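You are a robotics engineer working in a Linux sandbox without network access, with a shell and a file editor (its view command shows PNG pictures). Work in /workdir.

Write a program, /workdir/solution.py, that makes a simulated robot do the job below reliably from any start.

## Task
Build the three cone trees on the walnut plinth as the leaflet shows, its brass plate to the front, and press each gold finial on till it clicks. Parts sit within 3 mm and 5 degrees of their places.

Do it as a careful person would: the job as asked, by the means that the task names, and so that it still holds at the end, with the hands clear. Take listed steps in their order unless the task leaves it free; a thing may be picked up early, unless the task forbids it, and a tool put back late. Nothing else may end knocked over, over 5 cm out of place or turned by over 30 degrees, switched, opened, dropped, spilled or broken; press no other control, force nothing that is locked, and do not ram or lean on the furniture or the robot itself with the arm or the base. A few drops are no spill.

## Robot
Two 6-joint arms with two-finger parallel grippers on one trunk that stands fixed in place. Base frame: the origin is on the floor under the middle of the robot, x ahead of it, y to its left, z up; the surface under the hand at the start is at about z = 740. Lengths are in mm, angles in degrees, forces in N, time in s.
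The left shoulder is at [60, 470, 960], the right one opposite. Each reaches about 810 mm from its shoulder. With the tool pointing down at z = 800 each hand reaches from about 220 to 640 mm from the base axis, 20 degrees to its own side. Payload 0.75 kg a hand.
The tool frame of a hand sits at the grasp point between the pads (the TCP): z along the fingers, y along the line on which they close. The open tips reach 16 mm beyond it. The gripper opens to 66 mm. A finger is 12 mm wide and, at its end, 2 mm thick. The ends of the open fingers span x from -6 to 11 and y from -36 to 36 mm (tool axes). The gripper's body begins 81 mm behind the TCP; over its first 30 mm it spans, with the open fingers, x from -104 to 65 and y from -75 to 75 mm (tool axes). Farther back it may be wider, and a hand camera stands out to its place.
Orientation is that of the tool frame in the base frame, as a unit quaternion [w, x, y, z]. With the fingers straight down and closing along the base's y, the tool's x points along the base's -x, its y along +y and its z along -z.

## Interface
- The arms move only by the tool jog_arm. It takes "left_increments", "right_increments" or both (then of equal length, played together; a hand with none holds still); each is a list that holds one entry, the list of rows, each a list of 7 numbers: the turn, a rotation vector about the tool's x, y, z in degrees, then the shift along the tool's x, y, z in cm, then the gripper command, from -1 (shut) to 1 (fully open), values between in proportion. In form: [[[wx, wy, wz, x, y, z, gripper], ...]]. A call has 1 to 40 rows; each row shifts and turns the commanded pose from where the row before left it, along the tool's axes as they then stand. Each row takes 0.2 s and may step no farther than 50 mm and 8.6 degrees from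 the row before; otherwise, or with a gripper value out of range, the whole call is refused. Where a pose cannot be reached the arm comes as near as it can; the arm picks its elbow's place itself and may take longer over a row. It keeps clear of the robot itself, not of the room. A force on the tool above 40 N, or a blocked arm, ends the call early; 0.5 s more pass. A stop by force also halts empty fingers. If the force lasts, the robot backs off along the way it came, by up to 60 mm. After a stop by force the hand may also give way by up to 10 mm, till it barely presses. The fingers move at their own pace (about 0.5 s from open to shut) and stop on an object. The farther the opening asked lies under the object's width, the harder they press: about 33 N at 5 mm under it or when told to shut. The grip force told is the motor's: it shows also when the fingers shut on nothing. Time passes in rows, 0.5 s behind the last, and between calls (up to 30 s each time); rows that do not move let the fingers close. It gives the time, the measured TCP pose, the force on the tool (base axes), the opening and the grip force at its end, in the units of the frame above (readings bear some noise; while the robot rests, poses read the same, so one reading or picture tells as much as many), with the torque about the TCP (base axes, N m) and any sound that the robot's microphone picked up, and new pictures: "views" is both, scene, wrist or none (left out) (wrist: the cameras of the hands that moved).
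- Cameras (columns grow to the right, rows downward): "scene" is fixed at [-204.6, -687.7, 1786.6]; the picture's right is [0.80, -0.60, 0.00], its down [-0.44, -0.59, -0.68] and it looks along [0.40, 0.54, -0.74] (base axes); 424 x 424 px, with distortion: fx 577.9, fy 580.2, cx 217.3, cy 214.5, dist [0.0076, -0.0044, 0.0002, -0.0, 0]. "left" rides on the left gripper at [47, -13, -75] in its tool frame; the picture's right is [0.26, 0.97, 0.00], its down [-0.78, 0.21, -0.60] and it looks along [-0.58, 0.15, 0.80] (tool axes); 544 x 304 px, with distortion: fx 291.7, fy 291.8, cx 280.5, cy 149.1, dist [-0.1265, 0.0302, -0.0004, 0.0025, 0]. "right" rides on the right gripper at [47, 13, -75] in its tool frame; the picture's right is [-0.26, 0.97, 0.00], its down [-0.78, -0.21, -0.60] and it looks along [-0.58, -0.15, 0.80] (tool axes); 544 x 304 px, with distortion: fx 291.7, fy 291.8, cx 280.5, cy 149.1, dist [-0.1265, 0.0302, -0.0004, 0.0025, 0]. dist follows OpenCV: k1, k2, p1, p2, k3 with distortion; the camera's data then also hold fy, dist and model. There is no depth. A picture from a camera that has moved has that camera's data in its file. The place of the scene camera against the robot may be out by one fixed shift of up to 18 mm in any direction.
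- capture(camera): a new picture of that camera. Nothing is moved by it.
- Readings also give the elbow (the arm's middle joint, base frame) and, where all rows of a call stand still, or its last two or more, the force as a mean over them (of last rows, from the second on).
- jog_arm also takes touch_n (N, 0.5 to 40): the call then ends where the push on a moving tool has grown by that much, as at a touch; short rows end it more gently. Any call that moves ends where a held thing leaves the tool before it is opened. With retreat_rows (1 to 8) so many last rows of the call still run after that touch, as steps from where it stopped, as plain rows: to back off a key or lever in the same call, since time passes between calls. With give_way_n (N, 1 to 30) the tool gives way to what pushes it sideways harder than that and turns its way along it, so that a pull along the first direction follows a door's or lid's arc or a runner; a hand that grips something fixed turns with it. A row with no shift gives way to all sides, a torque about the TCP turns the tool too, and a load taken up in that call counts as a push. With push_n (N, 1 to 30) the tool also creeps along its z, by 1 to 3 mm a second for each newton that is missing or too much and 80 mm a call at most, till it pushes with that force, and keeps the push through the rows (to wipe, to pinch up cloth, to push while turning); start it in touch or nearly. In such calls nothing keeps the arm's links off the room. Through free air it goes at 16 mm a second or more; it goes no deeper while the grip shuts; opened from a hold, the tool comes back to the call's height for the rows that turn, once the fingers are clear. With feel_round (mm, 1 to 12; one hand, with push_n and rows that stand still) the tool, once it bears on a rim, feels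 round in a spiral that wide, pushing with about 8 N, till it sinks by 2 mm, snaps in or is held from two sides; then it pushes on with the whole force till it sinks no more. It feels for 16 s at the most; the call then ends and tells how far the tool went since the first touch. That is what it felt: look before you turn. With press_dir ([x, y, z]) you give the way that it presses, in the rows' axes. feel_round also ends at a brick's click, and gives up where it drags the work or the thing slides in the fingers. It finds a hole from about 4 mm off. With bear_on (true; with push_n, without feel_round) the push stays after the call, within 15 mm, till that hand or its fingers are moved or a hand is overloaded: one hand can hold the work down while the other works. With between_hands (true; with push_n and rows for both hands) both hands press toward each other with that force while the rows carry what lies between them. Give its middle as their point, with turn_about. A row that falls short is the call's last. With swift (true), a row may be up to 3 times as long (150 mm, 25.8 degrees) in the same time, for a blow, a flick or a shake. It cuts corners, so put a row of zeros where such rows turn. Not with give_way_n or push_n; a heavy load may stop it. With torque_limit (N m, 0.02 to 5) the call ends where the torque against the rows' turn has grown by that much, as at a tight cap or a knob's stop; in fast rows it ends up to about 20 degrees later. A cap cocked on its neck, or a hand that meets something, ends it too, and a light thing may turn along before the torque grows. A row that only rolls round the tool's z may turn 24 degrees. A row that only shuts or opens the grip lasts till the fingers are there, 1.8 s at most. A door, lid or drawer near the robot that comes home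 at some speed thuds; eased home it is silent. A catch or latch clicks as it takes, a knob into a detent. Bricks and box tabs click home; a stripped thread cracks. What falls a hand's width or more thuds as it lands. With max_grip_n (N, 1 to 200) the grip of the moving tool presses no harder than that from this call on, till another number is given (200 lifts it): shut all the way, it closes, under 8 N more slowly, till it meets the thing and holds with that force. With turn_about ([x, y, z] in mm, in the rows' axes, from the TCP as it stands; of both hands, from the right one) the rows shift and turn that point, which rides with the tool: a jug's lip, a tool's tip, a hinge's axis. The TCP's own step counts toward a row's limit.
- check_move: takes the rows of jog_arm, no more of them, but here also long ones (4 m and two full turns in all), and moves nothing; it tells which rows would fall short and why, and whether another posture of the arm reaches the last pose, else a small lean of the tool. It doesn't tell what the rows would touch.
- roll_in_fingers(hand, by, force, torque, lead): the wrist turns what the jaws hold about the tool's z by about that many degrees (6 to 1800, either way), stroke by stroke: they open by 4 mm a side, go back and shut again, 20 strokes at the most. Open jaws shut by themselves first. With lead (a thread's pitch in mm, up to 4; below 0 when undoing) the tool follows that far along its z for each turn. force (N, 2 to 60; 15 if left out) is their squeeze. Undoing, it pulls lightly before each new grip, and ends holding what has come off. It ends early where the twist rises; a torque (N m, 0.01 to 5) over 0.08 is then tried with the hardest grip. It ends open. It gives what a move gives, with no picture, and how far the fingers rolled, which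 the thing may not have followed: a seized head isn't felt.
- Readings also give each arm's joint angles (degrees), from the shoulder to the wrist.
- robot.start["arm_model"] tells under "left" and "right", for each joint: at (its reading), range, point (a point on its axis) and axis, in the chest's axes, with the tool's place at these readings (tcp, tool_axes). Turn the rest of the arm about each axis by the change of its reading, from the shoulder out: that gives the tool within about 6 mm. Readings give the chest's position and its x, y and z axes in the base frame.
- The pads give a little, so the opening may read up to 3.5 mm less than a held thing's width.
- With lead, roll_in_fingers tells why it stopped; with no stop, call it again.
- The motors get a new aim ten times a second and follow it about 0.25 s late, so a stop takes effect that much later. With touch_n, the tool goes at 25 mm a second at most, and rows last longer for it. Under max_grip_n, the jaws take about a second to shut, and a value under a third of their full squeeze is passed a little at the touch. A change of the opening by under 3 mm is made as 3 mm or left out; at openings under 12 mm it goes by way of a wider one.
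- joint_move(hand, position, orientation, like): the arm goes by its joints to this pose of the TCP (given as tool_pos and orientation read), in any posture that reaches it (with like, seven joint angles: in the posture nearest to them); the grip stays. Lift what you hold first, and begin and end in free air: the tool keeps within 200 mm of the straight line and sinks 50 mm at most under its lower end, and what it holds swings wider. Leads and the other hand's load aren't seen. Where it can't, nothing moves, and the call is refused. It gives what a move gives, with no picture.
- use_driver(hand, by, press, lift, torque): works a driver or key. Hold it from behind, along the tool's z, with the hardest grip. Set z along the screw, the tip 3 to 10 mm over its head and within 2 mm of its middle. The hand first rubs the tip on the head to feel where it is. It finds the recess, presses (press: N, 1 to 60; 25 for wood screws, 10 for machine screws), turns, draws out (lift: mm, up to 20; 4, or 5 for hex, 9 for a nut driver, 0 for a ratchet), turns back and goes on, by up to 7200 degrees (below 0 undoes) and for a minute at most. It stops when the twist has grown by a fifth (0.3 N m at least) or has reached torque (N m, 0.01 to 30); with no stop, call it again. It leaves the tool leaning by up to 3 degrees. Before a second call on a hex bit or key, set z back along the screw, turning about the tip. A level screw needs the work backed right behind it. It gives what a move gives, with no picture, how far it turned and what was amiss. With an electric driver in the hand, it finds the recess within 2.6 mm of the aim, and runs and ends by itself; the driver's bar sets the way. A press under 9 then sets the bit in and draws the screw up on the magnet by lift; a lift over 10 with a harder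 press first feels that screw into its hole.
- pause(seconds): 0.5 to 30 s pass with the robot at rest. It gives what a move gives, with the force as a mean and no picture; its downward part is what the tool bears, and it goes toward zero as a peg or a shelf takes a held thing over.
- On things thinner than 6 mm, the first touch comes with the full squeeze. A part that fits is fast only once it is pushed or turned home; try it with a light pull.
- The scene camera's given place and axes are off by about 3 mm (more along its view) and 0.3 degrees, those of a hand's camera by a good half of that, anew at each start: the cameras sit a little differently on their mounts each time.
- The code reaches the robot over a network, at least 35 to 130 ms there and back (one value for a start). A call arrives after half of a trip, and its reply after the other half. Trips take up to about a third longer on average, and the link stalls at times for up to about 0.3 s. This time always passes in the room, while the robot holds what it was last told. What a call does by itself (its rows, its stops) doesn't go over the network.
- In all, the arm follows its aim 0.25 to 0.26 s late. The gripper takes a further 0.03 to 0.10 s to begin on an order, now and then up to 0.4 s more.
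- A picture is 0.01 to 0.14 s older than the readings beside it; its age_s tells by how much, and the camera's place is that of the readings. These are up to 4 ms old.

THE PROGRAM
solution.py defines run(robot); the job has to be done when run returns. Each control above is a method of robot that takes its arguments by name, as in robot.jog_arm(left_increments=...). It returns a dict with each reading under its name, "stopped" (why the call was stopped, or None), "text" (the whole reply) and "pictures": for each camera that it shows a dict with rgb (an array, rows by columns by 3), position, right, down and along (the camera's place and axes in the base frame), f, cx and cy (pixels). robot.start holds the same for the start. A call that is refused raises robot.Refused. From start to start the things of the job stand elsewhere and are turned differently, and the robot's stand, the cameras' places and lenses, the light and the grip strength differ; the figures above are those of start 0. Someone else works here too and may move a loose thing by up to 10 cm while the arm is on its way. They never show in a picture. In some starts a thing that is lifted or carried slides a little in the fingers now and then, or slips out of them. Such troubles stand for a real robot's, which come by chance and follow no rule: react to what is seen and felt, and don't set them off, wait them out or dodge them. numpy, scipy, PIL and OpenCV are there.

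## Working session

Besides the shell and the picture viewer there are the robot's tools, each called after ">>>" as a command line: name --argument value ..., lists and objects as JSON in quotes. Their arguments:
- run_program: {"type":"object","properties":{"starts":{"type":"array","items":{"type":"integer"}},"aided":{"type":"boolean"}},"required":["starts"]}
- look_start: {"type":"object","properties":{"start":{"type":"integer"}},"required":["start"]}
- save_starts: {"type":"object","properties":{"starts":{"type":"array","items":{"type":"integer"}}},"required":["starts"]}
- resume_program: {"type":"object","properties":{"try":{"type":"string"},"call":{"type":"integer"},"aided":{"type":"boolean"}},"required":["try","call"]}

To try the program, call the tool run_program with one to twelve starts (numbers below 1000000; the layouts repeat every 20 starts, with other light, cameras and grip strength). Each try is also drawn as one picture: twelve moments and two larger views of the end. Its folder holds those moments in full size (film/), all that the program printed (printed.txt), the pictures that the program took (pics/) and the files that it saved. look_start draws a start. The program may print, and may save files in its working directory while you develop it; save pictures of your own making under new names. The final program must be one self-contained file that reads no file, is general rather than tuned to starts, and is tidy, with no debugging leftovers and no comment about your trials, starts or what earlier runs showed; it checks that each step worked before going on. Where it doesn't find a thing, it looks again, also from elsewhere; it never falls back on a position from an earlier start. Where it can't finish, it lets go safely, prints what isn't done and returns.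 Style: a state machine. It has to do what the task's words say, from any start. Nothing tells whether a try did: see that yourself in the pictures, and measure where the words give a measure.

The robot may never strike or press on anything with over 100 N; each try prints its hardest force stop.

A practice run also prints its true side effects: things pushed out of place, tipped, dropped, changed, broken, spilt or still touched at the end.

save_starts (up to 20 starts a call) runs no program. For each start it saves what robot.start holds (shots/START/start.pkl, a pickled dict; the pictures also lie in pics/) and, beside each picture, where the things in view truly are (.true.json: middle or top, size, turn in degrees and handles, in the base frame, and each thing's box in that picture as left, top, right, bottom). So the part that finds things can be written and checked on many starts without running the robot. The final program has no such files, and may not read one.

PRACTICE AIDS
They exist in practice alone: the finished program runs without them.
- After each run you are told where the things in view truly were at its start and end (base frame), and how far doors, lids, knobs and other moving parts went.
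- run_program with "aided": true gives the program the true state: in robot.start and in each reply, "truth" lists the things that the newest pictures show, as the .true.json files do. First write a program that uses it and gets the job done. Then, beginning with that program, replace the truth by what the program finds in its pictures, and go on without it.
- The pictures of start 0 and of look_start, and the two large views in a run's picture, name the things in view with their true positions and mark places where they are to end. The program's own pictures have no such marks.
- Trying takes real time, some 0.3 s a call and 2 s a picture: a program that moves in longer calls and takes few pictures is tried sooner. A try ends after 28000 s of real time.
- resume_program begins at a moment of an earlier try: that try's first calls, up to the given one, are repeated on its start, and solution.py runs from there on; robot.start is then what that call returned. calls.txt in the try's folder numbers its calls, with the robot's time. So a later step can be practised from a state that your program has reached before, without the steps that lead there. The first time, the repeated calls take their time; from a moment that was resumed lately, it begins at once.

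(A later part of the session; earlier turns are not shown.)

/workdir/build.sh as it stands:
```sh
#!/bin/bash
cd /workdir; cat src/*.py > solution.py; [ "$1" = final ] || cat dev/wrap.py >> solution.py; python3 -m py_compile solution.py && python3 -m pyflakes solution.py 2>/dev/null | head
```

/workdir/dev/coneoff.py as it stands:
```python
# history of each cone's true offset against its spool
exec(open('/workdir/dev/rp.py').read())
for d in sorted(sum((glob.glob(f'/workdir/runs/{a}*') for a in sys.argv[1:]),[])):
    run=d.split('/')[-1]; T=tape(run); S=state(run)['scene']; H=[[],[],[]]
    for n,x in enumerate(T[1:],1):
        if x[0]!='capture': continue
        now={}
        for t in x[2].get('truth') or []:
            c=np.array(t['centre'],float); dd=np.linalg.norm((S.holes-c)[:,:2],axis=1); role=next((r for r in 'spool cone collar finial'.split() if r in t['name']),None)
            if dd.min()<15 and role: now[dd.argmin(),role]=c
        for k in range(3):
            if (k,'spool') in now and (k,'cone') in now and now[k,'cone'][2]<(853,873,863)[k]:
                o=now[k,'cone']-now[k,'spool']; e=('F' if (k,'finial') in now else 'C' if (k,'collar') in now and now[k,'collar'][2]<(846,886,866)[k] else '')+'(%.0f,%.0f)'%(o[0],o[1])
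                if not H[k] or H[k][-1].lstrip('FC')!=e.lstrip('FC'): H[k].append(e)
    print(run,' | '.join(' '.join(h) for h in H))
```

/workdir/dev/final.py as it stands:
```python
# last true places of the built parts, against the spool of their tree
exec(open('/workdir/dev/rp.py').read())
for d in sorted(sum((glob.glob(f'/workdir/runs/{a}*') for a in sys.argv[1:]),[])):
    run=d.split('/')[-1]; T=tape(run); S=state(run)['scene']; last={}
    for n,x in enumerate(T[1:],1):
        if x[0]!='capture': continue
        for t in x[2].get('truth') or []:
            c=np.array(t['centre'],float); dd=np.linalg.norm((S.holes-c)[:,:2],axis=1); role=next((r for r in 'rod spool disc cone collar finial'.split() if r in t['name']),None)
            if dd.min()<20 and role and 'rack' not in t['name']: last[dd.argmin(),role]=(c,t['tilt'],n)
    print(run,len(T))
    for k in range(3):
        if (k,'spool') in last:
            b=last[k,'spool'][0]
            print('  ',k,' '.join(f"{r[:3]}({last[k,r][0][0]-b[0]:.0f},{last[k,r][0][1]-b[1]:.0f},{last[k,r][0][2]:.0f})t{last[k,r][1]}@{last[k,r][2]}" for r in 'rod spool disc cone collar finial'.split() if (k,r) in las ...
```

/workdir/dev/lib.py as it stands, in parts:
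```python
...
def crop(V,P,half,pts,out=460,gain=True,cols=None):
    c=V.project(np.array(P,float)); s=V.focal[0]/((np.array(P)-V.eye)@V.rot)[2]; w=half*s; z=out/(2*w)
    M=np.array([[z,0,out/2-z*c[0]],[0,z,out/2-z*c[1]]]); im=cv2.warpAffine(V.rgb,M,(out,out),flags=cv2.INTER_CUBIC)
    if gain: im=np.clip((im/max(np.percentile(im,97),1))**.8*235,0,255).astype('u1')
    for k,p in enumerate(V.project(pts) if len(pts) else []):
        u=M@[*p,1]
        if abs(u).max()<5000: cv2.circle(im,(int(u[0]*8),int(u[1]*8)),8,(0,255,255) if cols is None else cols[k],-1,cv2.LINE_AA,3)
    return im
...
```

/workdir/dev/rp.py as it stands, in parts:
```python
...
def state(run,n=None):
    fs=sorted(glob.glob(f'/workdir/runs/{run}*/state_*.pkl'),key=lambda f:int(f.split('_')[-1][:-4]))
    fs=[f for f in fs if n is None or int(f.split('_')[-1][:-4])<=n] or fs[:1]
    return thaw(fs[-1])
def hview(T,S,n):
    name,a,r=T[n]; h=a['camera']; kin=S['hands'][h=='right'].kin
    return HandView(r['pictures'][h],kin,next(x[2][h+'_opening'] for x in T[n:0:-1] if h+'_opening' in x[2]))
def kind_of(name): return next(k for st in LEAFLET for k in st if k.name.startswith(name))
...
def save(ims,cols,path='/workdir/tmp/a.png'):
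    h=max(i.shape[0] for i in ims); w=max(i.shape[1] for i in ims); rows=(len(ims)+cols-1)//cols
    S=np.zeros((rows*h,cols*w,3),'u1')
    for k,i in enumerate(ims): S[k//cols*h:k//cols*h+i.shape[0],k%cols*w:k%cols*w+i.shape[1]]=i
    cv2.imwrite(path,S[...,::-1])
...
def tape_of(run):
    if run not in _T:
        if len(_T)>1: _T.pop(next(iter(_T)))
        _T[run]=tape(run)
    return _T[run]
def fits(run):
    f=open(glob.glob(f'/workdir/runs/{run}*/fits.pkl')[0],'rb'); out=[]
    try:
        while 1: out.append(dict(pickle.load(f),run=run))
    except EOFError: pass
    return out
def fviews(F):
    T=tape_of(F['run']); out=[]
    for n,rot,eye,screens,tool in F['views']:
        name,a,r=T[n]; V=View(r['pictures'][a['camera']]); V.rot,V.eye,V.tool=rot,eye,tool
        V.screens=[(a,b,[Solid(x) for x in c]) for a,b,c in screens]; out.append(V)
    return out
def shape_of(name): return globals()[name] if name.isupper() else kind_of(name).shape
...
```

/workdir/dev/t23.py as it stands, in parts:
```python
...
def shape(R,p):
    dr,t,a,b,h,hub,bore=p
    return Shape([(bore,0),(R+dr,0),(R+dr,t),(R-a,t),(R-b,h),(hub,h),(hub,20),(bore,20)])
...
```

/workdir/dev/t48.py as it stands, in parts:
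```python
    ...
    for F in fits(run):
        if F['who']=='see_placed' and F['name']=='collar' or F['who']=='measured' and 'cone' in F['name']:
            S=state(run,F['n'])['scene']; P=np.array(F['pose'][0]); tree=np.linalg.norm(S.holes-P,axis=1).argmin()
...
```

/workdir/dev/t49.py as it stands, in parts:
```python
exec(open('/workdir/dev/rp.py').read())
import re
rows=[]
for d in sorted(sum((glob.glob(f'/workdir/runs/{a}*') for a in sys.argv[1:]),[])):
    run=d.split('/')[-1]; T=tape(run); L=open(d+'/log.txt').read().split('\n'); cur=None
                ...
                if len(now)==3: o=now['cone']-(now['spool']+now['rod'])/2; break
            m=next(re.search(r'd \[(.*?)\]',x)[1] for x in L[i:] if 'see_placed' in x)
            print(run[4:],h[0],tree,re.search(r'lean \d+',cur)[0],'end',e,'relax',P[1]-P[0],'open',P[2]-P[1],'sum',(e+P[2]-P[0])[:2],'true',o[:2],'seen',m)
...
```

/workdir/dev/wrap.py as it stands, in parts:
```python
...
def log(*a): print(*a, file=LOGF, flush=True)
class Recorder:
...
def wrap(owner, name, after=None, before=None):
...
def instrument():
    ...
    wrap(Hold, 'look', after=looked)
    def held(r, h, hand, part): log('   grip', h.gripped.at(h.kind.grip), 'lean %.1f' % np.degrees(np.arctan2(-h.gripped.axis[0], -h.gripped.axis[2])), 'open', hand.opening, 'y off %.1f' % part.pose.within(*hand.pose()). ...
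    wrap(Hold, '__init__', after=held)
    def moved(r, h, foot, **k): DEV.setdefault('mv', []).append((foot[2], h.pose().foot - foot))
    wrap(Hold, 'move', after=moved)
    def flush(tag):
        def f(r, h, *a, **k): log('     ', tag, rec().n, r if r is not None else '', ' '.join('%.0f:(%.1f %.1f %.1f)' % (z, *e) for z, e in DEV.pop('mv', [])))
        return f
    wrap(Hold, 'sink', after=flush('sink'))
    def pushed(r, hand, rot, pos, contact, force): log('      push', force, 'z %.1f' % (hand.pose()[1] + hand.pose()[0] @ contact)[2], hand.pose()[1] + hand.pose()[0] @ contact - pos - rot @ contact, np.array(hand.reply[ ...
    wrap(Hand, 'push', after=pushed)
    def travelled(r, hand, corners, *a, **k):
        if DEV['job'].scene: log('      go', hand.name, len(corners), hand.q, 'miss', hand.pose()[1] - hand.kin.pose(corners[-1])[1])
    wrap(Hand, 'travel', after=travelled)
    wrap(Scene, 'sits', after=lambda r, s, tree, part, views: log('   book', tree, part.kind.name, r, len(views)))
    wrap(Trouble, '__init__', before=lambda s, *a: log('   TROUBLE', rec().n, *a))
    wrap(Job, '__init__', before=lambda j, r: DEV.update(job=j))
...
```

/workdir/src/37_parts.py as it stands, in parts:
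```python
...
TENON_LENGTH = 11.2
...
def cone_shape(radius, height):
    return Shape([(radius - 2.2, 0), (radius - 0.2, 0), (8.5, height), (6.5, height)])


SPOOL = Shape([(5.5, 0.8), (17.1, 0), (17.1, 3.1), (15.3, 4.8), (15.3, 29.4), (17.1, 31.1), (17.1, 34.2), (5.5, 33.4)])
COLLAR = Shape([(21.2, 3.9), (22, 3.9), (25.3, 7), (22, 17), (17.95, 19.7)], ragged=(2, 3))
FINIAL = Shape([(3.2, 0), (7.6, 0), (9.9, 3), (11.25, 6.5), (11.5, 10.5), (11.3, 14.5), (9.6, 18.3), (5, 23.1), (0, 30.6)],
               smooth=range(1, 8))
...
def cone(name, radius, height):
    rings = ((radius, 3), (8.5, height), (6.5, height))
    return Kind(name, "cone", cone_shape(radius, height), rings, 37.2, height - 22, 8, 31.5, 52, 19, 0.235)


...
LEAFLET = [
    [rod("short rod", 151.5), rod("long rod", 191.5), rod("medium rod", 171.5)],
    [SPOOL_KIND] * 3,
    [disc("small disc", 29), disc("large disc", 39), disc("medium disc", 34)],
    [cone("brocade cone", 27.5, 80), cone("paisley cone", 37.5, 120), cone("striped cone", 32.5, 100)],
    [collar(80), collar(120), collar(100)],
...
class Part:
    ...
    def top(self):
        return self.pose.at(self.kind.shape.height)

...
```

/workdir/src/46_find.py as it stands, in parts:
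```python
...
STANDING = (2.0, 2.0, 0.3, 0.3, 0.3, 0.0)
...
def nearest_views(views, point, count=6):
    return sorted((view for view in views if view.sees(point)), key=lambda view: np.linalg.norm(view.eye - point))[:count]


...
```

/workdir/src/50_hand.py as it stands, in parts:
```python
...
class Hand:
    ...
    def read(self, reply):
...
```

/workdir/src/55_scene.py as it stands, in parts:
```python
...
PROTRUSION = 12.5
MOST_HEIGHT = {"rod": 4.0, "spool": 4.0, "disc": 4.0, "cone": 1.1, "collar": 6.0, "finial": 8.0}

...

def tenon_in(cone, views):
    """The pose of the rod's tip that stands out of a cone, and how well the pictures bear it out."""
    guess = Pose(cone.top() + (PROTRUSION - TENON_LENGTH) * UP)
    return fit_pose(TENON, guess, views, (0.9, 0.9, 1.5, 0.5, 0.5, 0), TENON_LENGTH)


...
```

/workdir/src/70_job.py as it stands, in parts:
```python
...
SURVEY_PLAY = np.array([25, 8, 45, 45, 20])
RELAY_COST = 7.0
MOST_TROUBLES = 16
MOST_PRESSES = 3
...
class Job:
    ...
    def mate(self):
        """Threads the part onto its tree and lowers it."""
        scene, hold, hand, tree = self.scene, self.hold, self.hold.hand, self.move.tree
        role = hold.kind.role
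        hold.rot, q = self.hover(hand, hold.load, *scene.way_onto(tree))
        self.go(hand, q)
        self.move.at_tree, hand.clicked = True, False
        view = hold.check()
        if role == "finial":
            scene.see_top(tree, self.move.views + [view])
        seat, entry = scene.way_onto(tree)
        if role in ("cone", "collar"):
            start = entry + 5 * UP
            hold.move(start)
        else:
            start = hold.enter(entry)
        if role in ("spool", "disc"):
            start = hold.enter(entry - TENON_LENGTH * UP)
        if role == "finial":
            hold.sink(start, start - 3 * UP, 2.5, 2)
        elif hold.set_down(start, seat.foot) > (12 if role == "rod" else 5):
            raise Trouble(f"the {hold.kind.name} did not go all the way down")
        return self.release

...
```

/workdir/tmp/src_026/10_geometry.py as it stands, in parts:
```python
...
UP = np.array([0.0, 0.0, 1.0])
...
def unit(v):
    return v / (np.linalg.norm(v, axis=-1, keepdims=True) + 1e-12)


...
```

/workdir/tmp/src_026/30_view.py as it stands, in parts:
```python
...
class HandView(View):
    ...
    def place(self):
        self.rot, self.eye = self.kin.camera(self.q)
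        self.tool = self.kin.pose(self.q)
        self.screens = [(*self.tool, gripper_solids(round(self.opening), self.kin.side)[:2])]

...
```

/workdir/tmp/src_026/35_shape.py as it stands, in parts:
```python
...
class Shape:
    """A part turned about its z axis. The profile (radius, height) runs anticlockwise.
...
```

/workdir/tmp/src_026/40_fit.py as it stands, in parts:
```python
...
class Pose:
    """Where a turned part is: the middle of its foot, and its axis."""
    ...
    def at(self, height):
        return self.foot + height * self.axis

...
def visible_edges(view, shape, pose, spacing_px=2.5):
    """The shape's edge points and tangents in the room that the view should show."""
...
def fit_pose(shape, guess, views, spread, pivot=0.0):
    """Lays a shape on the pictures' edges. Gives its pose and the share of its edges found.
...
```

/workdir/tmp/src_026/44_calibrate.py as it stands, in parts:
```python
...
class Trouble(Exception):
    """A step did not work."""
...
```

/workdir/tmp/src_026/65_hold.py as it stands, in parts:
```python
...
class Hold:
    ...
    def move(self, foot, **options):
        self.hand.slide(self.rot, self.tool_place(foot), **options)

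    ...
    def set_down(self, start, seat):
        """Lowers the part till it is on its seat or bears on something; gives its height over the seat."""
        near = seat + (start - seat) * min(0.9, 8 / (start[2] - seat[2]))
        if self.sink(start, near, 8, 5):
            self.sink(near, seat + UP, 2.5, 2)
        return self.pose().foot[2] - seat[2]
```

```bash
cd /workdir && cat > dev/t50.py <<'EOF'
exec(open('/workdir/dev/rp.py').read())
import collections
A=[]
for d in sorted(sum((glob.glob(f'/workdir/runs/{a}*') for a in sys.argv[1:]),[])):
    run=d.split('/')[-1]; S=state(run)['scene']
    for F in fits(run):
        if F['who'] not in ('see_placed','measured','tenon_in','press') or F['support']<.35 or F['name'] in('HOLE','collar'): continue
        pose=Pose(*F['pose']); sh=shape_of(F['name']); tree=np.linalg.norm((S.holes-pose.foot)[:,:2],axis=1).argmin()
        role='rod' if F['name'].isupper() else F['name'].split()[-1]
        c=[t for t in F['truth'] if role in t['name'] and np.linalg.norm((S.holes[tree]-t['centre'])[:2])<15]
        if not c: continue
        eye=np.mean([v[2] for v in F['views']],0); u=unit((pose.foot-eye)*[1,1,0])
        for tag,h in (('mid',.5),('top',1)) if role=='cone' else (('mid',.5),):
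            A.append(((run,tree),(F['who'],F['name'].split()[-1],tag),(pose.at(sh.height*h)-c[0]['centre'])[:2],u[:2]))
G=sorted({a[0] for a in A}); K=sorted({a[1] for a in A}); M=[];b=[]
for g,k,e,u in A:
    for ax in (0,1):
        r=np.zeros(2*len(G)+len(K)); r[2*G.index(g)+ax]=1; r[2*len(G)+K.index(k)]=u[ax]; M.append(r); b.append(e[ax])
M=np.array(M);b=np.array(b); x=np.linalg.lstsq(M,b,rcond=None)[0]; res=(b-M@x).reshape(-1,2)
for i,k in enumerate(K):
    m=np.array([a[1]==k for a in A]); print(k,m.sum(),'bias away %.2f'%x[2*len(G)+i],'rms %.2f'%np.sqrt((res[m]**2).mean()))
for i,(run,tree) in enumerate(G):
    S=state(run)['scene']; F=[F for F in fits(run) if F['who']=='see_placed' and 'cone' in F['name'] and np.linalg.norm((S.holes[tree]-F['pose'][0])[:2])<15][0]
    tr={r:np.array(t['centre'][:2]) for t in F['truth'] for r in ('spool','rod','disc') if r in t['name'] and np.linalg.norm((S.holes[tree]-t['centre'])[:2])<15}
    print(run[9:],tree,'frame',x[2*i:2*i+2],'seat-true',F['guess'][0][:2]-x[2*i:2*i+2]-np.mean(list(tr.values()),0))
EOF
python3 dev/t50.py 026
```

```text
('measured', 'ROD_TOP', 'mid') 57 bias away 0.26 rms 0.81
('measured', 'cone', 'mid') 48 bias away 0.30 rms 0.63
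('measured', 'cone', 'top') 48 bias away 0.42 rms 0.55
('press', 'finial', 'mid') 6 bias away 0.24 rms 0.81
('see_placed', 'cone', 'mid') 18 bias away 1.28 rms 0.77
('see_placed', 'cone', 'top') 18 bias away 0.79 rms 0.62
('see_placed', 'disc', 'mid') 18 bias away -0.18 rms 0.91
('see_placed', 'finial', 'mid') 11 bias away 0.96 rms 0.64
('see_placed', 'rod', 'mid') 18 bias away 0.92 rms 0.87
('see_placed', 'spool', 'mid') 18 bias away 2.45 rms 0.82
('tenon_in', 'TENON', 'mid') 84 bias away 0.70 rms 0.80
43 0 frame [5.37 0.97] seat-true [ 0.22 -0.16]
43 1 frame [5.15 1.25] seat-true [-0.49 -0.43]
43 2 frame [5.07 0.64] seat-true [ 0.22 -0.09]
45 0 frame [1.65 2.95] seat-true [0.56 0.05]
45 1 frame [1.2  2.56] seat-true [0.35 1.43]
45 2 frame [-0.04  2.39] seat-true [-0.21  0.97]
52 0 frame [-3.29  1.69] seat-true [ 1.01 -0.61]
52 1 frame [-3.67  2.51] seat-true [1.22 0.08]
52 2 frame [-4.16  1.95] seat-true [-0.34  0.37]
61 0 frame [9.23 1.25] seat-true [1.   0.28]
61 1 frame [8.   0.32] seat-true [ 0.47 -1.21]
61 2 frame [6.93 0.27] seat-true [1.13 0.5 ]
70 0 frame [-2.35  2.38] seat-true [0.1  0.02]
70 1 frame [-2.83  2.22] seat-true [0.94 0.15]
70 2 frame [-2.68  2.16] seat-true [0.18 0.66]
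76 0 frame [1.23 1.37] seat-true [0.16 0.23]
76 1 frame [0.56 1.82] seat-true [0.27 0.6 ]
76 2 frame [-0.15  1.71] seat-true [-0.05  0.45]
```

```bash
cd /workdir && cat > dev/t51.py <<'EOF'
exec(open('/workdir/dev/rp.py').read())
ims=[]
for run in sys.argv[1:]:
    for who in ('look','see_placed'):
        seen=set()
        for F in fits(run)[::-1]:
            if F['who']==who and 'cone' in F['name'] and F['name'] not in seen:
                seen.add(F['name']); V=fviews(F)[0]; sh=shape_of(F['name']); p=Pose(*F['pose'])
                ims.append(crop(V,p.at(sh.height*.45),sh.height*.42,visible_edges(V,sh,p,5)[0],420))
save(ims,3)
EOF
python3 dev/t51.py 026_start52
```

```text
(no output)
```

View /workdir/tmp/a.png

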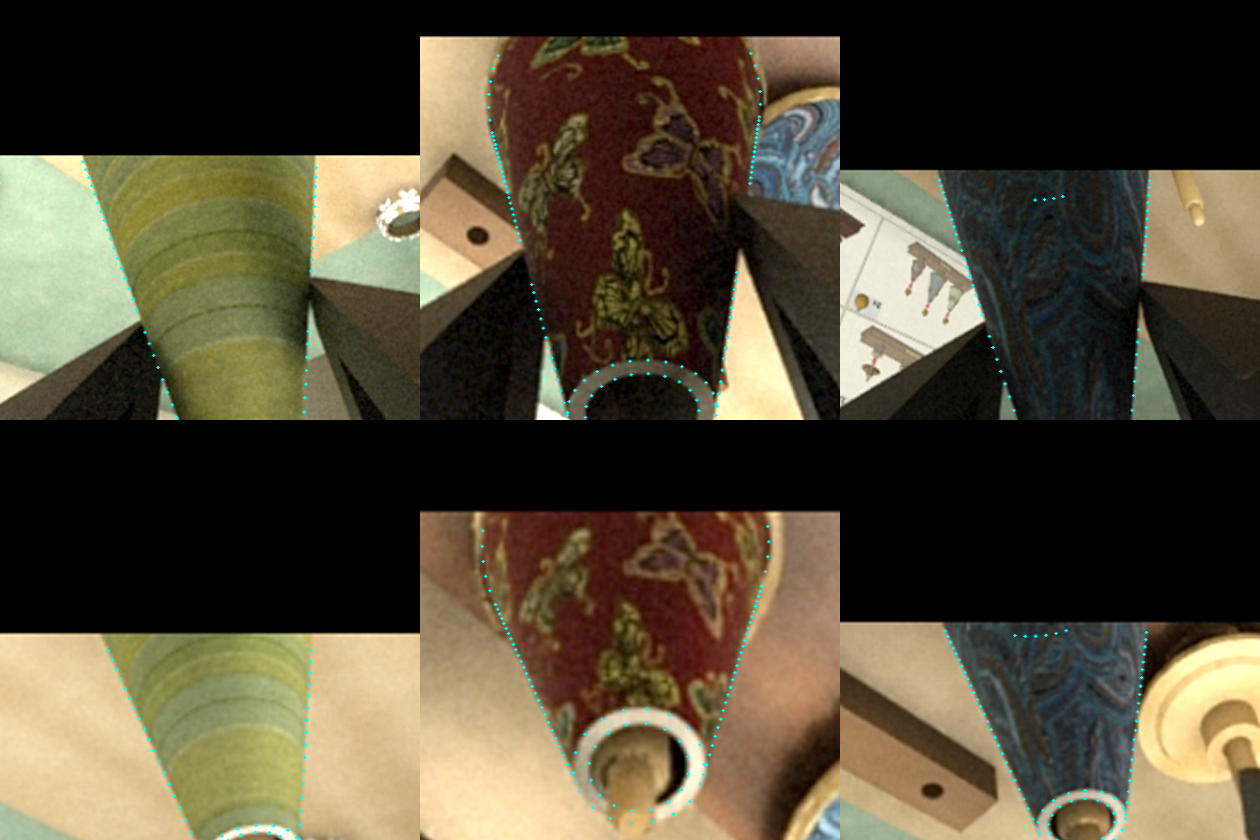

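```bash
cd /workdir && cat > dev/t52.py <<'EOF'
exec(open('/workdir/dev/rp.py').read())
R=[]
for d in sorted(glob.glob('/workdir/runs/026*')):
    run=d.split('/')[-1]; S=state(run)['scene']
    for F in fits(run):
        if 'cone' in F['name'] and F['support']>.4:
            F['V']=fviews(F); F['tree']=np.linalg.norm((S.holes-F['pose'][0])[:,:2],axis=1).argmin(); R.append(F)
            for v in F['V']: v.rgb=v.grey=None
for db,dt,di in [(0,0,0),(-.2,0,0),(-.4,0,0),(-.3,-.1,0),(-.4,-.1,-.1),(-.5,0,0),(-.5,.1,0)]:
    sh={k.name:Shape([(k.shape.radius-2,0),(k.shape.radius+db,0),(8.5+dt,k.shape.height),(6.5+di,k.shape.height)]) for k in LEAFLET[3]}
    out={}; ref={}
    for F in R:
        s=sh[F['name']]; g=Pose(*F['guess']); p,sup=fit_pose(s,g,F['V'],F['spread'],F['pivot']); m=s.height/2
        if F['who']=='look':
            u=unit(np.cross(g.axis,[0,1,0])); u*=np.sign(u@(g.foot-F['V'][0].eye)); out.setdefault('look',[]).append(((p.at(m)-g.at(m))@u,(p.at(2*m)-g.at(2*m))@u,sup)); continue
        u=unit((p.foot-np.mean([v.eye for v in F['V']],0))*[1,1,0])
        if F['who']=='approach': out.setdefault('appr',[]).append(((p.at(m)-g.at(m))@u,(p.at(2*m)-g.at(2*m))@u,sup)); continue
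        t=[t['centre'] for t in F['truth'] if F['name'].split()[0] in t['name']]
        if t: ref.setdefault((F['run'],F['tree']),[]).append((F['who'],p.at(m)-t[0],p.at(2*m)-t[0],u,sup))
    for L in ref.values():
        M=[x[2] for x in L if x[0]=='measured']
        if M:
            f=np.mean(M,0)
            for w,a,b,u,sup in L: out.setdefault(w,[]).append(((a-f)@u,(b-f)@u,sup))
    print(db,dt,di,' '.join(f'{k}: {np.mean(v,0)}±{np.std(v,0)[0]:.2f}' for k,v in out.items()))
EOF
python3 dev/t52.py
```

```text
0 0 0 appr: [1.6  1.44 0.84]±0.61 look: [0.3  0.25 0.7 ]±0.54 see_placed: [1.1  0.59 0.74]±0.89 measured: [0.08 0.21 0.66]±0.58
-0.2 0 0 appr: [1.62 1.41 0.83]±0.61 look: [0.21 0.21 0.71]±0.52 see_placed: [1.16 0.46 0.74]±0.90 measured: [0.12 0.21 0.65]±0.59
-0.4 0 0 appr: [1.59 1.38 0.81]±0.61 look: [0.09 0.17 0.71]±0.50 see_placed: [1.2  0.32 0.73]±0.94 measured: [0.04 0.21 0.64]±0.59
-0.3 -0.1 0 appr: [1.53 1.3  0.8 ]±0.62 look: [0.02 0.02 0.71]±0.50 see_placed: [0.93 0.05 0.73]±0.87 measured: [0.1  0.2  0.63]±0.62
-0.4 -0.1 -0.1 appr: [1.47 1.29 0.79]±0.62 look: [0.04 0.07 0.71]±0.49 see_placed: [0.9  0.02 0.72]±0.88 measured: [0.17 0.2  0.63]±0.67
-0.5 0 0 appr: [1.64 1.37 0.8 ]±0.62 look: [0.02 0.14 0.7 ]±0.49 see_placed: [1.28 0.28 0.73]±0.98 measured: [0.14 0.21 0.63]±0.61
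-0.5 0.1 0 appr: [1.71 1.46 0.81]±0.63 look: [0.15 0.31 0.68]±0.48 see_placed: [1.54 0.62 0.72]±1.03 measured: [0.06 0.21 0.63]±0.63
```

```bash
cd /workdir && cat > dev/t53.py <<'EOF'
exec(open('/workdir/dev/rp.py').read())
out={}
for d in sorted(glob.glob('/workdir/runs/026*')):
    run=d.split('/')[-1]
    for F in fits(run):
        if F['who']=='approach' and F['support']>.4 and F['guess'][1][2]>.9:
            V=fviews(F); s=shape_of(F['name']); g=Pose(*F['guess']); m=F['pivot']; u=unit((g.foot-V[0].eye)*[1,1,0]); row=[]
            for sp in (F['spread'],(2,2,3,.5,.5,0)):
                p,sup=fit_pose(s,g,V,sp,m); dd=p.at(m)-g.at(m); row+=[dd@u,dd[2],np.degrees((p.axis-g.axis)@u),sup]
            out.setdefault(F['name'] if 'cone' in F['name'] else F['name'].split()[-1],[]).append(row+[g.foot[2]])
for k,v in out.items(): print(k,len(v),np.median(v,0),np.std(v,0)[[0,4,5]])
EOF
python3 dev/t53.py
```

```text
rod 19 [  0.27   0.03  -0.03   0.64   0.3    0.1    0.03   0.65 746.14] [0.65 0.55 0.35]
spool 22 [  1.34  -0.3    0.14   0.79   2.08  -0.86   0.11   0.79 746.29] [1.11 0.78 0.76]
disc 19 [  0.07   0.37   0.08   0.6   -0.51   0.83   0.08   0.6  746.39] [0.82 1.03 0.91]
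paisley cone 6 [  1.4    0.14  -0.02   0.86   0.48   0.66  -0.01   0.87 745.86] [0.58 0.45 0.31]
brocade cone 6 [  1.18   0.1   -0.55   0.85   0.52   0.96  -0.53   0.86 745.89] [0.24 0.25 0.09]
striped cone 6 [  2.12   0.29  -0.08   0.82   0.45   1.19  -0.09   0.81 745.85] [0.72 0.35 0.38]
collar 22 [ -0.88  -0.22   0.25   0.71  -0.28  -0.63   0.23   0.73 745.68] [1.02 0.62 0.48]
finial 8 [  1.46   0.04   0.01   0.63   1.19   0.37   0.01   0.63 746.19] [0.55 0.36 0.37]
```

```bash
cd /workdir && cat > dev/t54.py <<'EOF'
exec(open('/workdir/dev/rp.py').read())
role=sys.argv[1]; R=[]
for d in sorted(glob.glob('/workdir/runs/026*')):
    run=d.split('/')[-1]; T=tape_of(run); S=state(run,0); n0=min(int(f.split('_')[-1][:-4]) for f in glob.glob(d+'/state_*'))
    SV=[hview(T,S,n) for n in range(2,n0) if T[n][0]=='capture']
    for F in fits(run):
        if F['who']=='approach' and role in F['name'] and F['support']>.4 and abs(F['guess'][0][2]-746)<1 and F['guess'][1][2]>.999 and any(np.linalg.norm(p.pose.foot-F['guess'][0])<1.5 for p in S['scene'].loose):
            F['V']=fviews(F); F['S']=nearest_views(SV,F['guess'][0]+20*UP); R.append(F)
print(len(R),{t['name']:t['size'] for F in R for t in F['truth'] if role in t['name']})
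def make(name,p):
    k=kind_of(name).shape
    if role=='cone': return Shape([(k.radius-2,0),(k.radius+p[0],0),(8.5+p[1],k.height+p[3]),(6.5+p[2],k.height+p[3])])
    if role=='spool': return Shape([(5.5, 0.8), (17.1+p[0], 0), (17.1+p[0], 3.1), (15.3+p[1], 4.8), (15.3+p[1], 29.4+p[3]), (17.1+p[0], 31.1+p[3]), (17.1+p[0], 34.2+p[3]), (5.5, 33.4+p[2]+p[3])])
for p in eval(sys.argv[2]):
    out=[]
    for F in R:
        s=make(F['name'],p); g=Pose(F['guess'][0]*[1,1,0]+746*UP); u=unit((g.foot-F['V'][0].eye)*[1,1,0]); m=F['pivot']
        a,sa=fit_pose(s,g,F['S'],STANDING); b,sb=fit_pose(s,a,F['V'],F['spread'],m); c,sc=fit_pose(s,a,F['V'],(2,2,3,.5,.5,0),m)
        out.append([sa,sb,(b.at(m)-a.at(m))@u,(c.at(m)-a.at(m))@u,c.foot[2]-746,a.foot[2]-746])
    print(p,np.round(np.mean(out,0),3).tolist(),np.std(out,0)[2:5])
EOF
python3 dev/t54.py cone "[(0,0,0,0),(0,0,0,.5),(0,0,0,1),(0,0,0,1.5),(0,.2,0,0),(0,.2,.2,0),(0,0,.2,0),(.3,0,0,0),(.3,-.2,0,1),(0,-.2,-.2,0)]"
```

```text
18 {'striped tree cone': [65.0, 65.0, 100.0], 'paisley tree cone': [75.0, 75.0, 120.0], 'brocade tree cone': [55.0, 55.0, 80.0]}
(0, 0, 0, 0) [0.739, 0.843, 1.555, 0.52, 0.839, -0.119] [0.66 0.37 0.31]
(0, 0, 0, 0.5) [0.743, 0.841, 1.22, 0.403, 0.482, -0.304] [0.61 0.38 0.33]
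(0, 0, 0, 1) [0.744, 0.836, 0.89, 0.291, 0.123, -0.488] [0.61 0.38 0.37]
(0, 0, 0, 1.5) [0.742, 0.827, 0.556, 0.181, -0.235, -0.66] [0.65 0.39 0.42]
(0, 0.2, 0, 0) [0.747, 0.828, 1.761, 1.328, 0.187, -0.145] [0.68 0.32 0.37]
(0, 0.2, 0.2, 0) [0.737, 0.809, 1.811, 1.286, 0.285, -0.166] [0.68 0.33 0.34]
(0, 0, 0.2, 0) [0.728, 0.824, 1.605, 0.526, 0.89, -0.138] [0.66 0.38 0.33]
(0.3, 0, 0, 0) [0.756, 0.852, 1.532, 0.754, 0.569, -0.117] [0.67 0.37 0.33]
(0.3, -0.2, 0, 1) [0.748, 0.827, 0.606, -0.291, 0.516, -0.407] [0.62 0.43 0.45]
(0, -0.2, -0.2, 0) [0.731, 0.789, 1.319, -0.241, 1.401, -0.091] [0.65 0.42 0.38]
```

```bash
cd /workdir && python3 - <<'EOF'
s=open('dev/t52.py').read()
s=s.replace("for db,dt,di in [(0,0,0),(-.2,0,0),(-.4,0,0),(-.3,-.1,0),(-.4,-.1,-.1),(-.5,0,0),(-.5,.1,0)]:","for db,dt,di,dh in eval(sys.argv[1]):")
s=s.replace("(8.5+dt,k.shape.height),(6.5+di,k.shape.height)","(8.5+dt,k.shape.height+dh),(6.5+di,k.shape.height+dh)").replace("print(db,dt,di,","print(db,dt,di,dh,")
s=s.replace("u,sup))\n    for L","u,sup,p.foot[2]-811.2))\n    for L").replace("for w,a,b,u,sup in L","for w,a,b,u,sup,z in L").replace("(b-f)@u,sup))","(b-f)@u,sup,z))")
open('dev/t52.py','w').write(s)
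EOF
python3 dev/t52.py "[(-.2,0,0,0),(0,0,0,1),(0,-.1,0,1),(0,-.2,-.1,1),(-.2,-.1,-.1,1),(-.2,-.2,-.1,.5),(0,-.2,0,.7)]"; python3 dev/t54.py spool "[(0,0,0,0),(-.2,0,0,0),(-.2,0,.8,0),(-.2,-.3,.8,0),(0,0,.8,0),(-.2,0,.8,.5),(-.4,0,.8,0),(-.2,-.8,.4,0)]"
```

```text
-0.2 0 0 0 appr: [1.62 1.41 0.83]±0.61 look: [0.21 0.21 0.71]±0.52 see_placed: [1.16 0.46 0.74 0.34]±0.90 measured: [0.12 0.21 0.65 0.39]±0.59
0 0 0 1 appr: [0.52 0.3  0.84]±0.71 look: [-0.06 -0.01  0.69]±0.51 see_placed: [ 0.98  0.23  0.74 -0.44]±0.97 measured: [ 0.24  0.19  0.65 -0.58]±0.53
0 -0.1 0 1 appr: [0.43 0.2  0.83]±0.73 look: [-0.21 -0.18  0.71]±0.50 see_placed: [ 0.75 -0.1   0.74 -0.17]±0.90 measured: [ 0.22  0.19  0.64 -0.57]±0.55
0 -0.2 -0.1 1 appr: [0.33 0.1  0.82]±0.75 look: [-0.24 -0.29  0.71]±0.48 see_placed: [ 0.45 -0.44  0.73  0.09]±0.84 measured: [ 0.29  0.19  0.61 -0.56]±0.54
-0.2 -0.1 -0.1 1 appr: [0.44 0.17 0.82]±0.77 look: [-0.23 -0.17  0.71]±0.49 see_placed: [ 0.8  -0.21  0.73 -0.05]±0.92 measured: [ 0.23  0.19  0.62 -0.56]±0.58
-0.2 -0.2 -0.1 0.5 appr: [0.89 0.64 0.79]±0.67 look: [-0.16 -0.19  0.71]±0.49 see_placed: [ 0.59 -0.37  0.73  0.57]±0.80 measured: [ 0.23  0.19  0.61 -0.09]±0.55
0 -0.2 0 0.7 appr: [0.66 0.44 0.81]±0.68 look: [-0.24 -0.25  0.71]±0.49 see_placed: [ 0.52 -0.34  0.73  0.31]±0.83 measured: [ 0.23  0.19  0.62 -0.27]±0.55
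17 {'wooden spool': [34.0, 34.0, 34.0]}
(0, 0, 0, 0) [0.661, 0.79, 1.725, 2.2, -0.329, 0.306] [1.13 0.72 0.76]
(-0.2, 0, 0, 0) [0.68, 0.803, 1.409, 1.519, 0.192, 0.362] [1.13 0.75 0.63]
(-0.2, 0, 0.8, 0) [0.672, 0.734, 1.515, 1.511, 0.217, 0.237] [1.15 0.77 0.54]
(-0.2, -0.3, 0.8, 0) [0.679, 0.72, 1.347, 1.06, 0.537, 0.191] [1.12 0.78 0.52]
(0, 0, 0.8, 0) [0.654, 0.72, 1.762, 2.055, -0.208, 0.181] [1.15 0.75 0.63]
(-0.2, 0, 0.8, 0.5) [0.671, 0.73, 1.374, 1.711, -0.413, 0.029] [1.21 0.9  0.52]
(-0.4, 0, 0.8, 0) [0.674, 0.699, 1.229, 0.977, 0.61, 0.325] [1.16 0.78 0.49]
(-0.2, -0.8, 0.4, 0) [0.681, 0.66, 1.17, 0.678, 0.718, 0.18] [1.08 0.71 0.64]
```

```bash
cd /workdir && python3 - <<'EOF'
s=open('dev/t54.py').read()
s=s.replace("for p in eval(","""    if role=='collar': return Shape([(21.2+p[0], 3.9+p[1]), (22+p[0], 3.9+p[1]), (25.3, 7), (22, 17), (17.95+p[2], 19.7+p[3])], ragged=(2, 3))
    if role=='finial': return Shape(FINIAL.profile*[1+p[0],1+p[1]]+[0,p[2]]*(FINIAL.profile[:,1:]>0),smooth=range(1,8))
for p in eval(""")
open('dev/t54.py','w').write(s)
EOF
python3 dev/t54.py spool "[(-.3,0,0,0),(-.2,-.3,0,0),(-.3,-.3,0,0),(-.3,-.3,-.3,.3),(-.3,-.3,0,.5),(-.4,-.4,-.4,.4),(-.2,-.2,-.4,.8)]"; python3 dev/t54.py collar "[(0,0,0,0),(0,-.7,0,-.7),(0,0,0,-.7),(0,-.7,0,0),(0,-.7,.15,-.7),(.2,-.7,0,-.7)]";  python3 dev/t54.py finial "[(0,0,0),(-.015,0,0),(-.03,0,0),(-.015,0,.4),(-.015,-.015,.5)]"
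```

```text
17 {'wooden spool': [34.0, 34.0, 34.0]}
(-0.3, 0, 0, 0) [0.679, 0.782, 1.202, 1.156, 0.455, 0.427] [1.14 0.76 0.58]
(-0.2, -0.3, 0, 0) [0.685, 0.791, 1.213, 1.001, 0.557, 0.317] [1.11 0.78 0.61]
(-0.3, -0.3, 0, 0) [0.684, 0.781, 1.033, 0.631, 0.835, 0.36] [1.12 0.8  0.55]
(-0.3, -0.3, -0.3, 0.3) [0.686, 0.78, 0.905, 0.6, 0.618, 0.287] [1.14 0.87 0.55]
(-0.3, -0.3, 0, 0.5) [0.686, 0.785, 0.913, 0.81, 0.213, 0.143] [1.18 0.95 0.55]
(-0.4, -0.4, -0.4, 0.4) [0.691, 0.759, 0.664, 0.096, 0.925, 0.263] [1.15 0.91 0.49]
(-0.2, -0.2, -0.4, 0.8) [0.685, 0.794, 1.016, 1.303, -0.368, 0.061] [1.2  0.96 0.63]
18 {'daisy collar': [53.0, 53.0, 20.0]}
(0, 0, 0, 0) [0.628, 0.723, -0.698, -0.152, -1.005, -0.348] [0.97 0.59 0.42]
(0, -0.7, 0, -0.7) [0.626, 0.715, -0.345, -0.161, -0.338, -0.122] [0.85 0.53 0.41]
(0, 0, 0, -0.7) [0.628, 0.703, -0.527, -0.61, -0.047, -0.149] [0.84 0.61 0.51]
(0, -0.7, 0, 0) [0.621, 0.682, -0.481, 0.441, -1.378, -0.312] [1.01 0.66 0.38]
(0, -0.7, 0.15, -0.7) [0.634, 0.689, -0.134, 0.506, -0.902, -0.12] [0.83 0.52 0.4 ]
(0.2, -0.7, 0, -0.7) [0.621, 0.707, -0.371, -0.268, -0.265, -0.145] [0.85 0.55 0.42]
8 {'gold finial': [23.0, 22.0, 30.0]}
(0, 0, 0) [0.653, 0.601, 1.538, 1.179, 0.463, 0.045] [0.56 0.3  0.44]
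(-0.015, 0, 0) [0.645, 0.568, 1.403, 0.615, 1.243, 0.073] [0.49 0.31 0.3 ]
(-0.03, 0, 0) [0.631, 0.511, 1.275, 0.063, 1.985, 0.112] [0.47 0.35 0.32]
(-0.015, 0, 0.4) [0.647, 0.575, 1.196, 0.611, 0.886, 0.013] [0.45 0.34 0.26]
(-0.015, -0.015, 0.5) [0.652, 0.571, 1.204, 0.463, 1.148, 0.035] [0.46 0.31 0.29]
```

```bash
cd /workdir && cat > dev/pecks.py <<'EOF'
import re,glob,sys,collections
out=collections.defaultdict(list)
for a in sys.argv[1:]:
  for f in sorted(glob.glob(f'/workdir/runs/{a}*/log.txt')):
    role=None
    for l in open(f):
        if l.startswith('   == '): role=next(r for r in 'press rod spool disc cone collar finial'.split() if r in l)
        if l.endswith('] mate\n'): out[role].append('')
        if l.endswith('] leave\n'): role='x'; out[role].append('')
        if l.startswith('      sink') and out[role]: out[role][-1]+='.' if ' True' in l else 'F'
for k,v in out.items(): print(k,' '.join(v))
EOF
python3 dev/pecks.py 026
```

```text
rod ... ... ... ... ... ... ... F... ... ... ... ... ... ... ... FFFFFFF ... ... ...
spool .... .... .... .... .... ...F .... .... .F... .F... .... F.F... .F... ...F ...F .F... .... .... ....
disc .... .FF... ...F .... ...F .... .... .F... .FF... ...F ...F .... .... .... .F... .... .... ....
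cone .. .. .. .. .. .. .. .. .. .. .. .. .. .. .. .. .. ..
collar .F .. .F .F .F F F F F F F  .. .. .F .F .F .F .F .. .F .F .. ..
x .. .. .. .F .. .. ...
finial .. .. .. .. .. .. .. .. .. .. .. ..
```

```bash
cd /workdir && cat > dev/ed.py <<'EOF'
def sub(path, old, new):
    s=open(path).read()
    assert s.count(old)==1,(path,old,s.count(old))
    open(path,'w').write(s.replace(old,new))
def between(path,a,b,new):
    s=open(path).read(); i=s.index(a); j=s.index(b,i)
    open(path,'w').write(s[:i]+new+s[j:])
EOF
cat > dev/t55.py <<'EOF'
exec(open('/workdir/dev/rp.py').read())
out=[]
for d in sorted(glob.glob('/workdir/runs/026*')):
    for F in fits(d.split('/')[-1]):
        if F['who']=='see_placed' and 'cone' in F['name']:
            V=fviews(F); k=kind_of(F['name']); p,s=fit_pose(k.shape,Pose(*F['guess']),V,F['spread'],F['pivot']); part=Part(k,p)
            t,su=tenon_in(part,V); out.append('%.1f/%.2f'%(part.top()[2]+PROTRUSION-t.at(TENON_LENGTH)[2],su))
print(*out)
EOF
python3 dev/t55.py
python3 - <<'EOF'
exec(open('dev/ed.py').read())
sub('src/37_parts.py',"Shape([(radius - 2.2, 0), (radius - 0.2, 0), (8.5, height), (6.5, height)])","Shape([(radius - 2, 0), (radius, 0), (8.4, height + 0.9), (6.5, height + 0.9)])")
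sub('src/37_parts.py',"(17.1, 0), (17.1, 3.1), (15.3, 4.8), (15.3, 29.4), (17.1, 31.1), (17.1, 34.2), (5.5, 33.4)","(16.8, 0), (16.8, 3.1), (15, 4.8), (15, 29.8), (16.8, 31.5), (16.8, 34.6), (5.5, 33.7)")
sub('src/37_parts.py',"[(21.2, 3.9), (22, 3.9), (25.3, 7), (22, 17), (17.95, 19.7)]","[(21.2, 3.2), (22, 3.2), (25.3, 7), (22, 17), (18, 19)]")
sub('src/65_hold.py','''        return self.pose().foot[2] - seat[2]
''','''        return self.pose().foot[2] - seat[2]

    def centre(self, foot):
        """Corrects till the foot hangs just at a place."""
        for _ in range(8):
            if np.linalg.norm((self.pose().foot - foot) * [1, 1, 0.35]) < 0.85:
                break
            self.move(foot)
''')
sub('src/70_job.py','''        if role in ("cone", "collar"):
            start = entry + 5 * UP
''','''        end = seat.foot + LET_GO_OVER_SEAT.get(role, 0) * UP
        if role in LET_GO_OVER_SEAT:
            start = entry + 5 * UP
''')
sub('src/70_job.py','''        elif hold.set_down(start, seat.foot) > (12 if role == "rod" else 5):
            raise Trouble(f"the {hold.kind.name} did not go all the way down")
''','''        elif hold.set_down(start, end) > (12 if role == "rod" else 5):
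            raise Trouble(f"the {hold.kind.name} did not go all the way down")
        if role in LET_GO_OVER_SEAT:
            hold.centre(end)
''')
sub('src/70_job.py','RELAY_COST = 7.0\n','''# Parts with much play are centred while they still hang free, and slide the last bit by themselves.
LET_GO_OVER_SEAT = {"cone": 1.5, "collar": 5.0}
RELAY_COST = 7.0
''')
sub('dev/wrap.py',"    wrap(Hold, 'sink', after=flush('sink'))\n","    wrap(Hold, 'sink', after=flush('sink')); wrap(Hold, 'centre', after=flush('centre'))\n    wrap(globals(), 'collar_on', after=lambda r, cone, views: log('   collar', r and (r.foot - cone.top())[2]))\n")
EOF
python3 dev/t55.py; python3 dev/t10.py 2>&1 | cut -c1-200 | tail -20
```

```text
-0.5/0.45 -0.3/0.66 0.1/0.58 -0.1/0.58 -0.3/0.55 0.1/0.63 -0.7/0.53 0.0/0.40 -0.4/0.62 0.6/0.54 0.4/0.53 0.2/0.39 0.5/0.47 -0.8/0.46 -0.1/0.58 0.1/0.56 0.9/0.48 -0.0/0.64
-0.4/0.47 -0.2/0.65 0.1/0.57 -0.0/0.58 -0.2/0.55 0.2/0.63 -0.6/0.53 0.1/0.40 -0.3/0.61 0.7/0.53 0.4/0.53 0.2/0.37 0.6/0.48 -0.7/0.45 -0.0/0.58 0.1/0.56 1.0/0.48 0.0/0.63
21 18 14.3s [] [('finial', 90, -38), ('finial', 90, -153)] [('gold finial', 90, 51.0), ('gold finial', 90, -63.0)]
23 18 15.2s [] [('finial', 90, -59)] []
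27 18 15.5s [] [('spool', 17, 0), ('spool', 13, -1), ('collar', 12, 98), ('finial', 90, -39)] [('wooden spool', 14, -27.0), ('daisy collar', 12, -165.0), ('wooden spool', 17, -54.0), ('gold finial', 9
28 18 13.4s [] [('collar', 12, 95), ('finial', 90, 45)] [('daisy collar', 12, -39.0)]
29 18 14.0s [] [] []
33 18 13.7s [] [('finial', 90, -60)] [('gold finial', 90, 30.0)]
35 18 11.4s [] [] []
38 18 15.3s [] [] []
```

```bash
cd /workdir && sed -i 's/"cone": 1.1, "collar"/"cone": 1.6, "collar"/' src/55_scene.py && ./build.sh
```

```text
(no output)
```

>>> run_program --starts '[102,104,116]' --aided true

```text
start 102: the program ran to its end; ended at 1124 s after 867 calls; force stops 0; side effects: none; picture: runs/028_start102/film.png
truly, at the start (base frame, mm): medium rod middle [540.0, -130.0, 832.0], turned -90.0 degrees; wooden spool middle [295.0, 52.0, 763.0], turned 178.0 degrees; medium disc middle [290.0, 185.0, 756.0], turned -90.0 degrees; striped tree cone middle [405.0, -315.0, 796.0], turned -90.0 degrees; daisy collar middle [511.0, 363.0, 756.0], turned -4.0 degrees; long rod middle [540.0, 10.0, 842.0], turned -90.0 degrees; large disc middle [538.0, 167.0, 756.0], turned -123.0 degrees; paisley tree cone middle [525.0, -315.0, 806.0], turned -20.0 degrees; daisy collar middle [417.0, 343.0, 756.0], turned 151.0 degrees; wooden spool middle [312.0, -35.0, 763.0], turned 20.0 degrees; small disc middle [571.0, 276.0, 756.0], turned -112.0 degrees; brocade tree cone middle [290.0, -315.0, 786.0], turned 50.0 degrees; daisy collar middle [330.0, 322.0, 756.0], turned 78.0 degrees; gold finial middle [476.0, -415.0, 757.0], turned 108.0 degrees; gold finial middle [405.0, -430.0, 761.0], turned -90.0 degrees; gold finial middle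 [303.0, -428.0, 757.0], turned 11.0 degrees
truly, at the end (base frame, mm): wooden spool middle [405.0, -165.0, 791.0], turned 178.0 degrees; medium disc middle [404.0, 45.0, 818.0], turned -150.0 degrees; striped tree cone middle [404.0, 45.0, 861.0], turned -132.0 degrees; daisy collar middle [405.0, -60.0, 883.0], turned -125.0 degrees; long rod middle [405.0, -61.0, 848.0], turned -101.0 degrees; large disc middle [405.0, -61.0, 818.0], turned -151.0 degrees; paisley tree cone middle [405.0, -60.0, 871.0], turned -2.0 degrees; daisy collar middle [404.0, 45.0, 863.0], turned 73.0 degrees; wooden spool middle [403.0, 45.0, 791.0], turned 30.0 degrees; small disc middle [406.0, -166.0, 818.0], turned -146.0 degrees; brocade tree cone middle [406.0, -167.0, 851.0], turned 13.0 degrees; daisy collar middle [406.0, -167.0, 843.0], turned -9.0 degrees; gold finial middle [406.0, -61.0, 948.0], turned -132.0 degrees; gold finial middle [406.0, -167.0, 908.0], turned -92.0 degrees; gold finial middle [404.0, 45.0, 928.0], turned 161.0 degrees
built [6, 6, 6] calls 867 cpu 88 MB 293

start 104: the program ran to its end; ended at 1118 s after 827 calls; force stops 0; side effects: none; picture: runs/028_start104/film.png
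truly, at the start (base frame, mm): medium rod middle [540.0, -30.0, 832.0], turned -90.0 degrees; wooden spool middle [298.0, 120.0, 763.0], turned -2.0 degrees; medium disc middle [290.0, 285.0, 756.0], turned -90.0 degrees; striped tree cone middle [405.0, -215.0, 796.0], turned -90.0 degrees; daisy collar middle [513.0, 451.0, 756.0], turned 31.0 degrees; long rod middle [540.0, 110.0, 842.0], turned -90.0 degrees; wooden spool middle [280.0, 70.0, 763.0], turned -90.0 degrees; large disc middle [567.0, 291.0, 756.0], turned 47.0 degrees; paisley tree cone middle [543.0, -242.0, 806.0], turned 84.0 degrees; daisy collar middle [422.0, 427.0, 756.0], turned 89.0 degrees; short rod middle [540.0, 40.0, 822.0], turned -90.0 degrees; wooden spool middle [301.0, -122.0, 763.0], turned -45.0 degrees; small disc middle [406.0, 326.0, 756.0], turned -5.0 degrees; brocade tree cone middle [290.0, -215.0, 786.0], turned 50.0 degrees; daisy collar middle [305.0, 410.0, 756.0], turned -90.0 degrees; gold finial middle [495.0, -330.0, 761.0], turned -90.0 degrees
truly, at the end (base frame, mm): medium disc middle [405.0, 144.0, 818.0], turned 11.0 degrees; striped tree cone middle [405.0, 143.0, 861.0], turned -156.0 degrees; daisy collar middle [403.0, 38.0, 883.0], turned -12.0 degrees; long rod middle [404.0, 39.0, 848.0], turned -122.0 degrees; large disc middle [404.0, 39.0, 818.0], turned 119.0 degrees; paisley tree cone middle [403.0, 38.0, 871.0], turned 91.0 degrees; daisy collar middle [405.0, 143.0, 863.0], turned 106.0 degrees; wooden spool middle [405.0, 145.0, 791.0], turned -70.0 degrees; small disc middle [404.0, -65.0, 818.0], turned 12.0 degrees; brocade tree cone middle [404.0, -64.0, 851.0], turned 13.0 degrees; daisy collar middle [404.0, -64.0, 843.0],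 turned -35.0 degrees; gold finial middle [404.0, 38.0, 948.0], turned -97.0 degrees; gold finial middle [406.0, 142.0, 928.0], turned 144.0 degrees; gold finial middle [404.0, -65.0, 908.0], turned -126.0 degrees
built [6, 6, 6] calls 827 cpu 75 MB 295

start 116: the program ran to its end; ended at 1144 s after 845 calls; force stops 0; side effects: none; picture: runs/028_start116/film.png
truly, at the start (base frame, mm): medium rod middle [490.0, -30.0, 832.0], turned -90.0 degrees; wooden spool middle [251.0, 212.0, 763.0], turned -29.0 degrees; medium disc middle [240.0, 285.0, 756.0], turned -90.0 degrees; striped tree cone middle [367.0, -199.0, 796.0], turned 44.0 degrees; daisy collar middle [493.0, 486.0, 756.0], turned 18.0 degrees; long rod middle [490.0, 110.0, 842.0], turned -90.0 degrees; wooden spool middle [261.0, 102.0, 763.0], turned -19.0 degrees; large disc middle [472.0, 330.0, 756.0], turned 98.0 degrees; paisley tree cone middle [475.0, -215.0, 806.0], turned -20.0 degrees; daisy collar middle [378.0, 373.0, 756.0], turned -47.0 degrees; short rod middle [490.0, 40.0, 822.0], turned -90.0 degrees; wooden spool middle [230.0, 0.0, 763.0], turned -90.0 degrees; small disc middle [340.0, 275.0, 756.0], turned 29.0 degrees; brocade tree cone middle [277.0, -216.0, 786.0], turned 2.0 degrees; daisy collar middle [339.0, 477.0, 756.0], turned 13.0 degrees; gold finial middle [440.0, -347.0, 757.0], turned -104.0 degrees
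truly, at the end (base frame, mm): medium disc middle [354.0, 145.0, 818.0], turned -17.0 degrees; striped tree cone middle [353.0, 144.0, 861.0], turned -17.0 degrees; daisy collar middle [359.0, -66.0, 843.0], turned 0.0 degrees; long rod middle [356.0, 39.0, 848.0], turned -33.0 degrees; large disc middle [356.0, 39.0, 818.0], turned 178.0 degrees; paisley tree cone middle [357.0, 38.0, 871.0], turned -24.0 degrees; daisy collar middle [357.0, 38.0, 883.0], turned 16.0 degrees; small disc middle [357.0, -66.0, 818.0], turned 50.0 degrees; brocade tree cone middle [359.0, -66.0, 851.0], turned -35.0 degrees; daisy collar middle [353.0, 144.0, 863.0], turned 1.0 degrees; gold finial middle [352.0, 144.0, 928.0], turned 113.0 degrees; gold finial middle [359.0, -67.0, 908.0], turned -116.0 degrees; gold finial middle [358.0, 37.0, 948.0], turned -158.0 degrees
built [6, 6, 6] calls 845 cpu 80 MB 297
```

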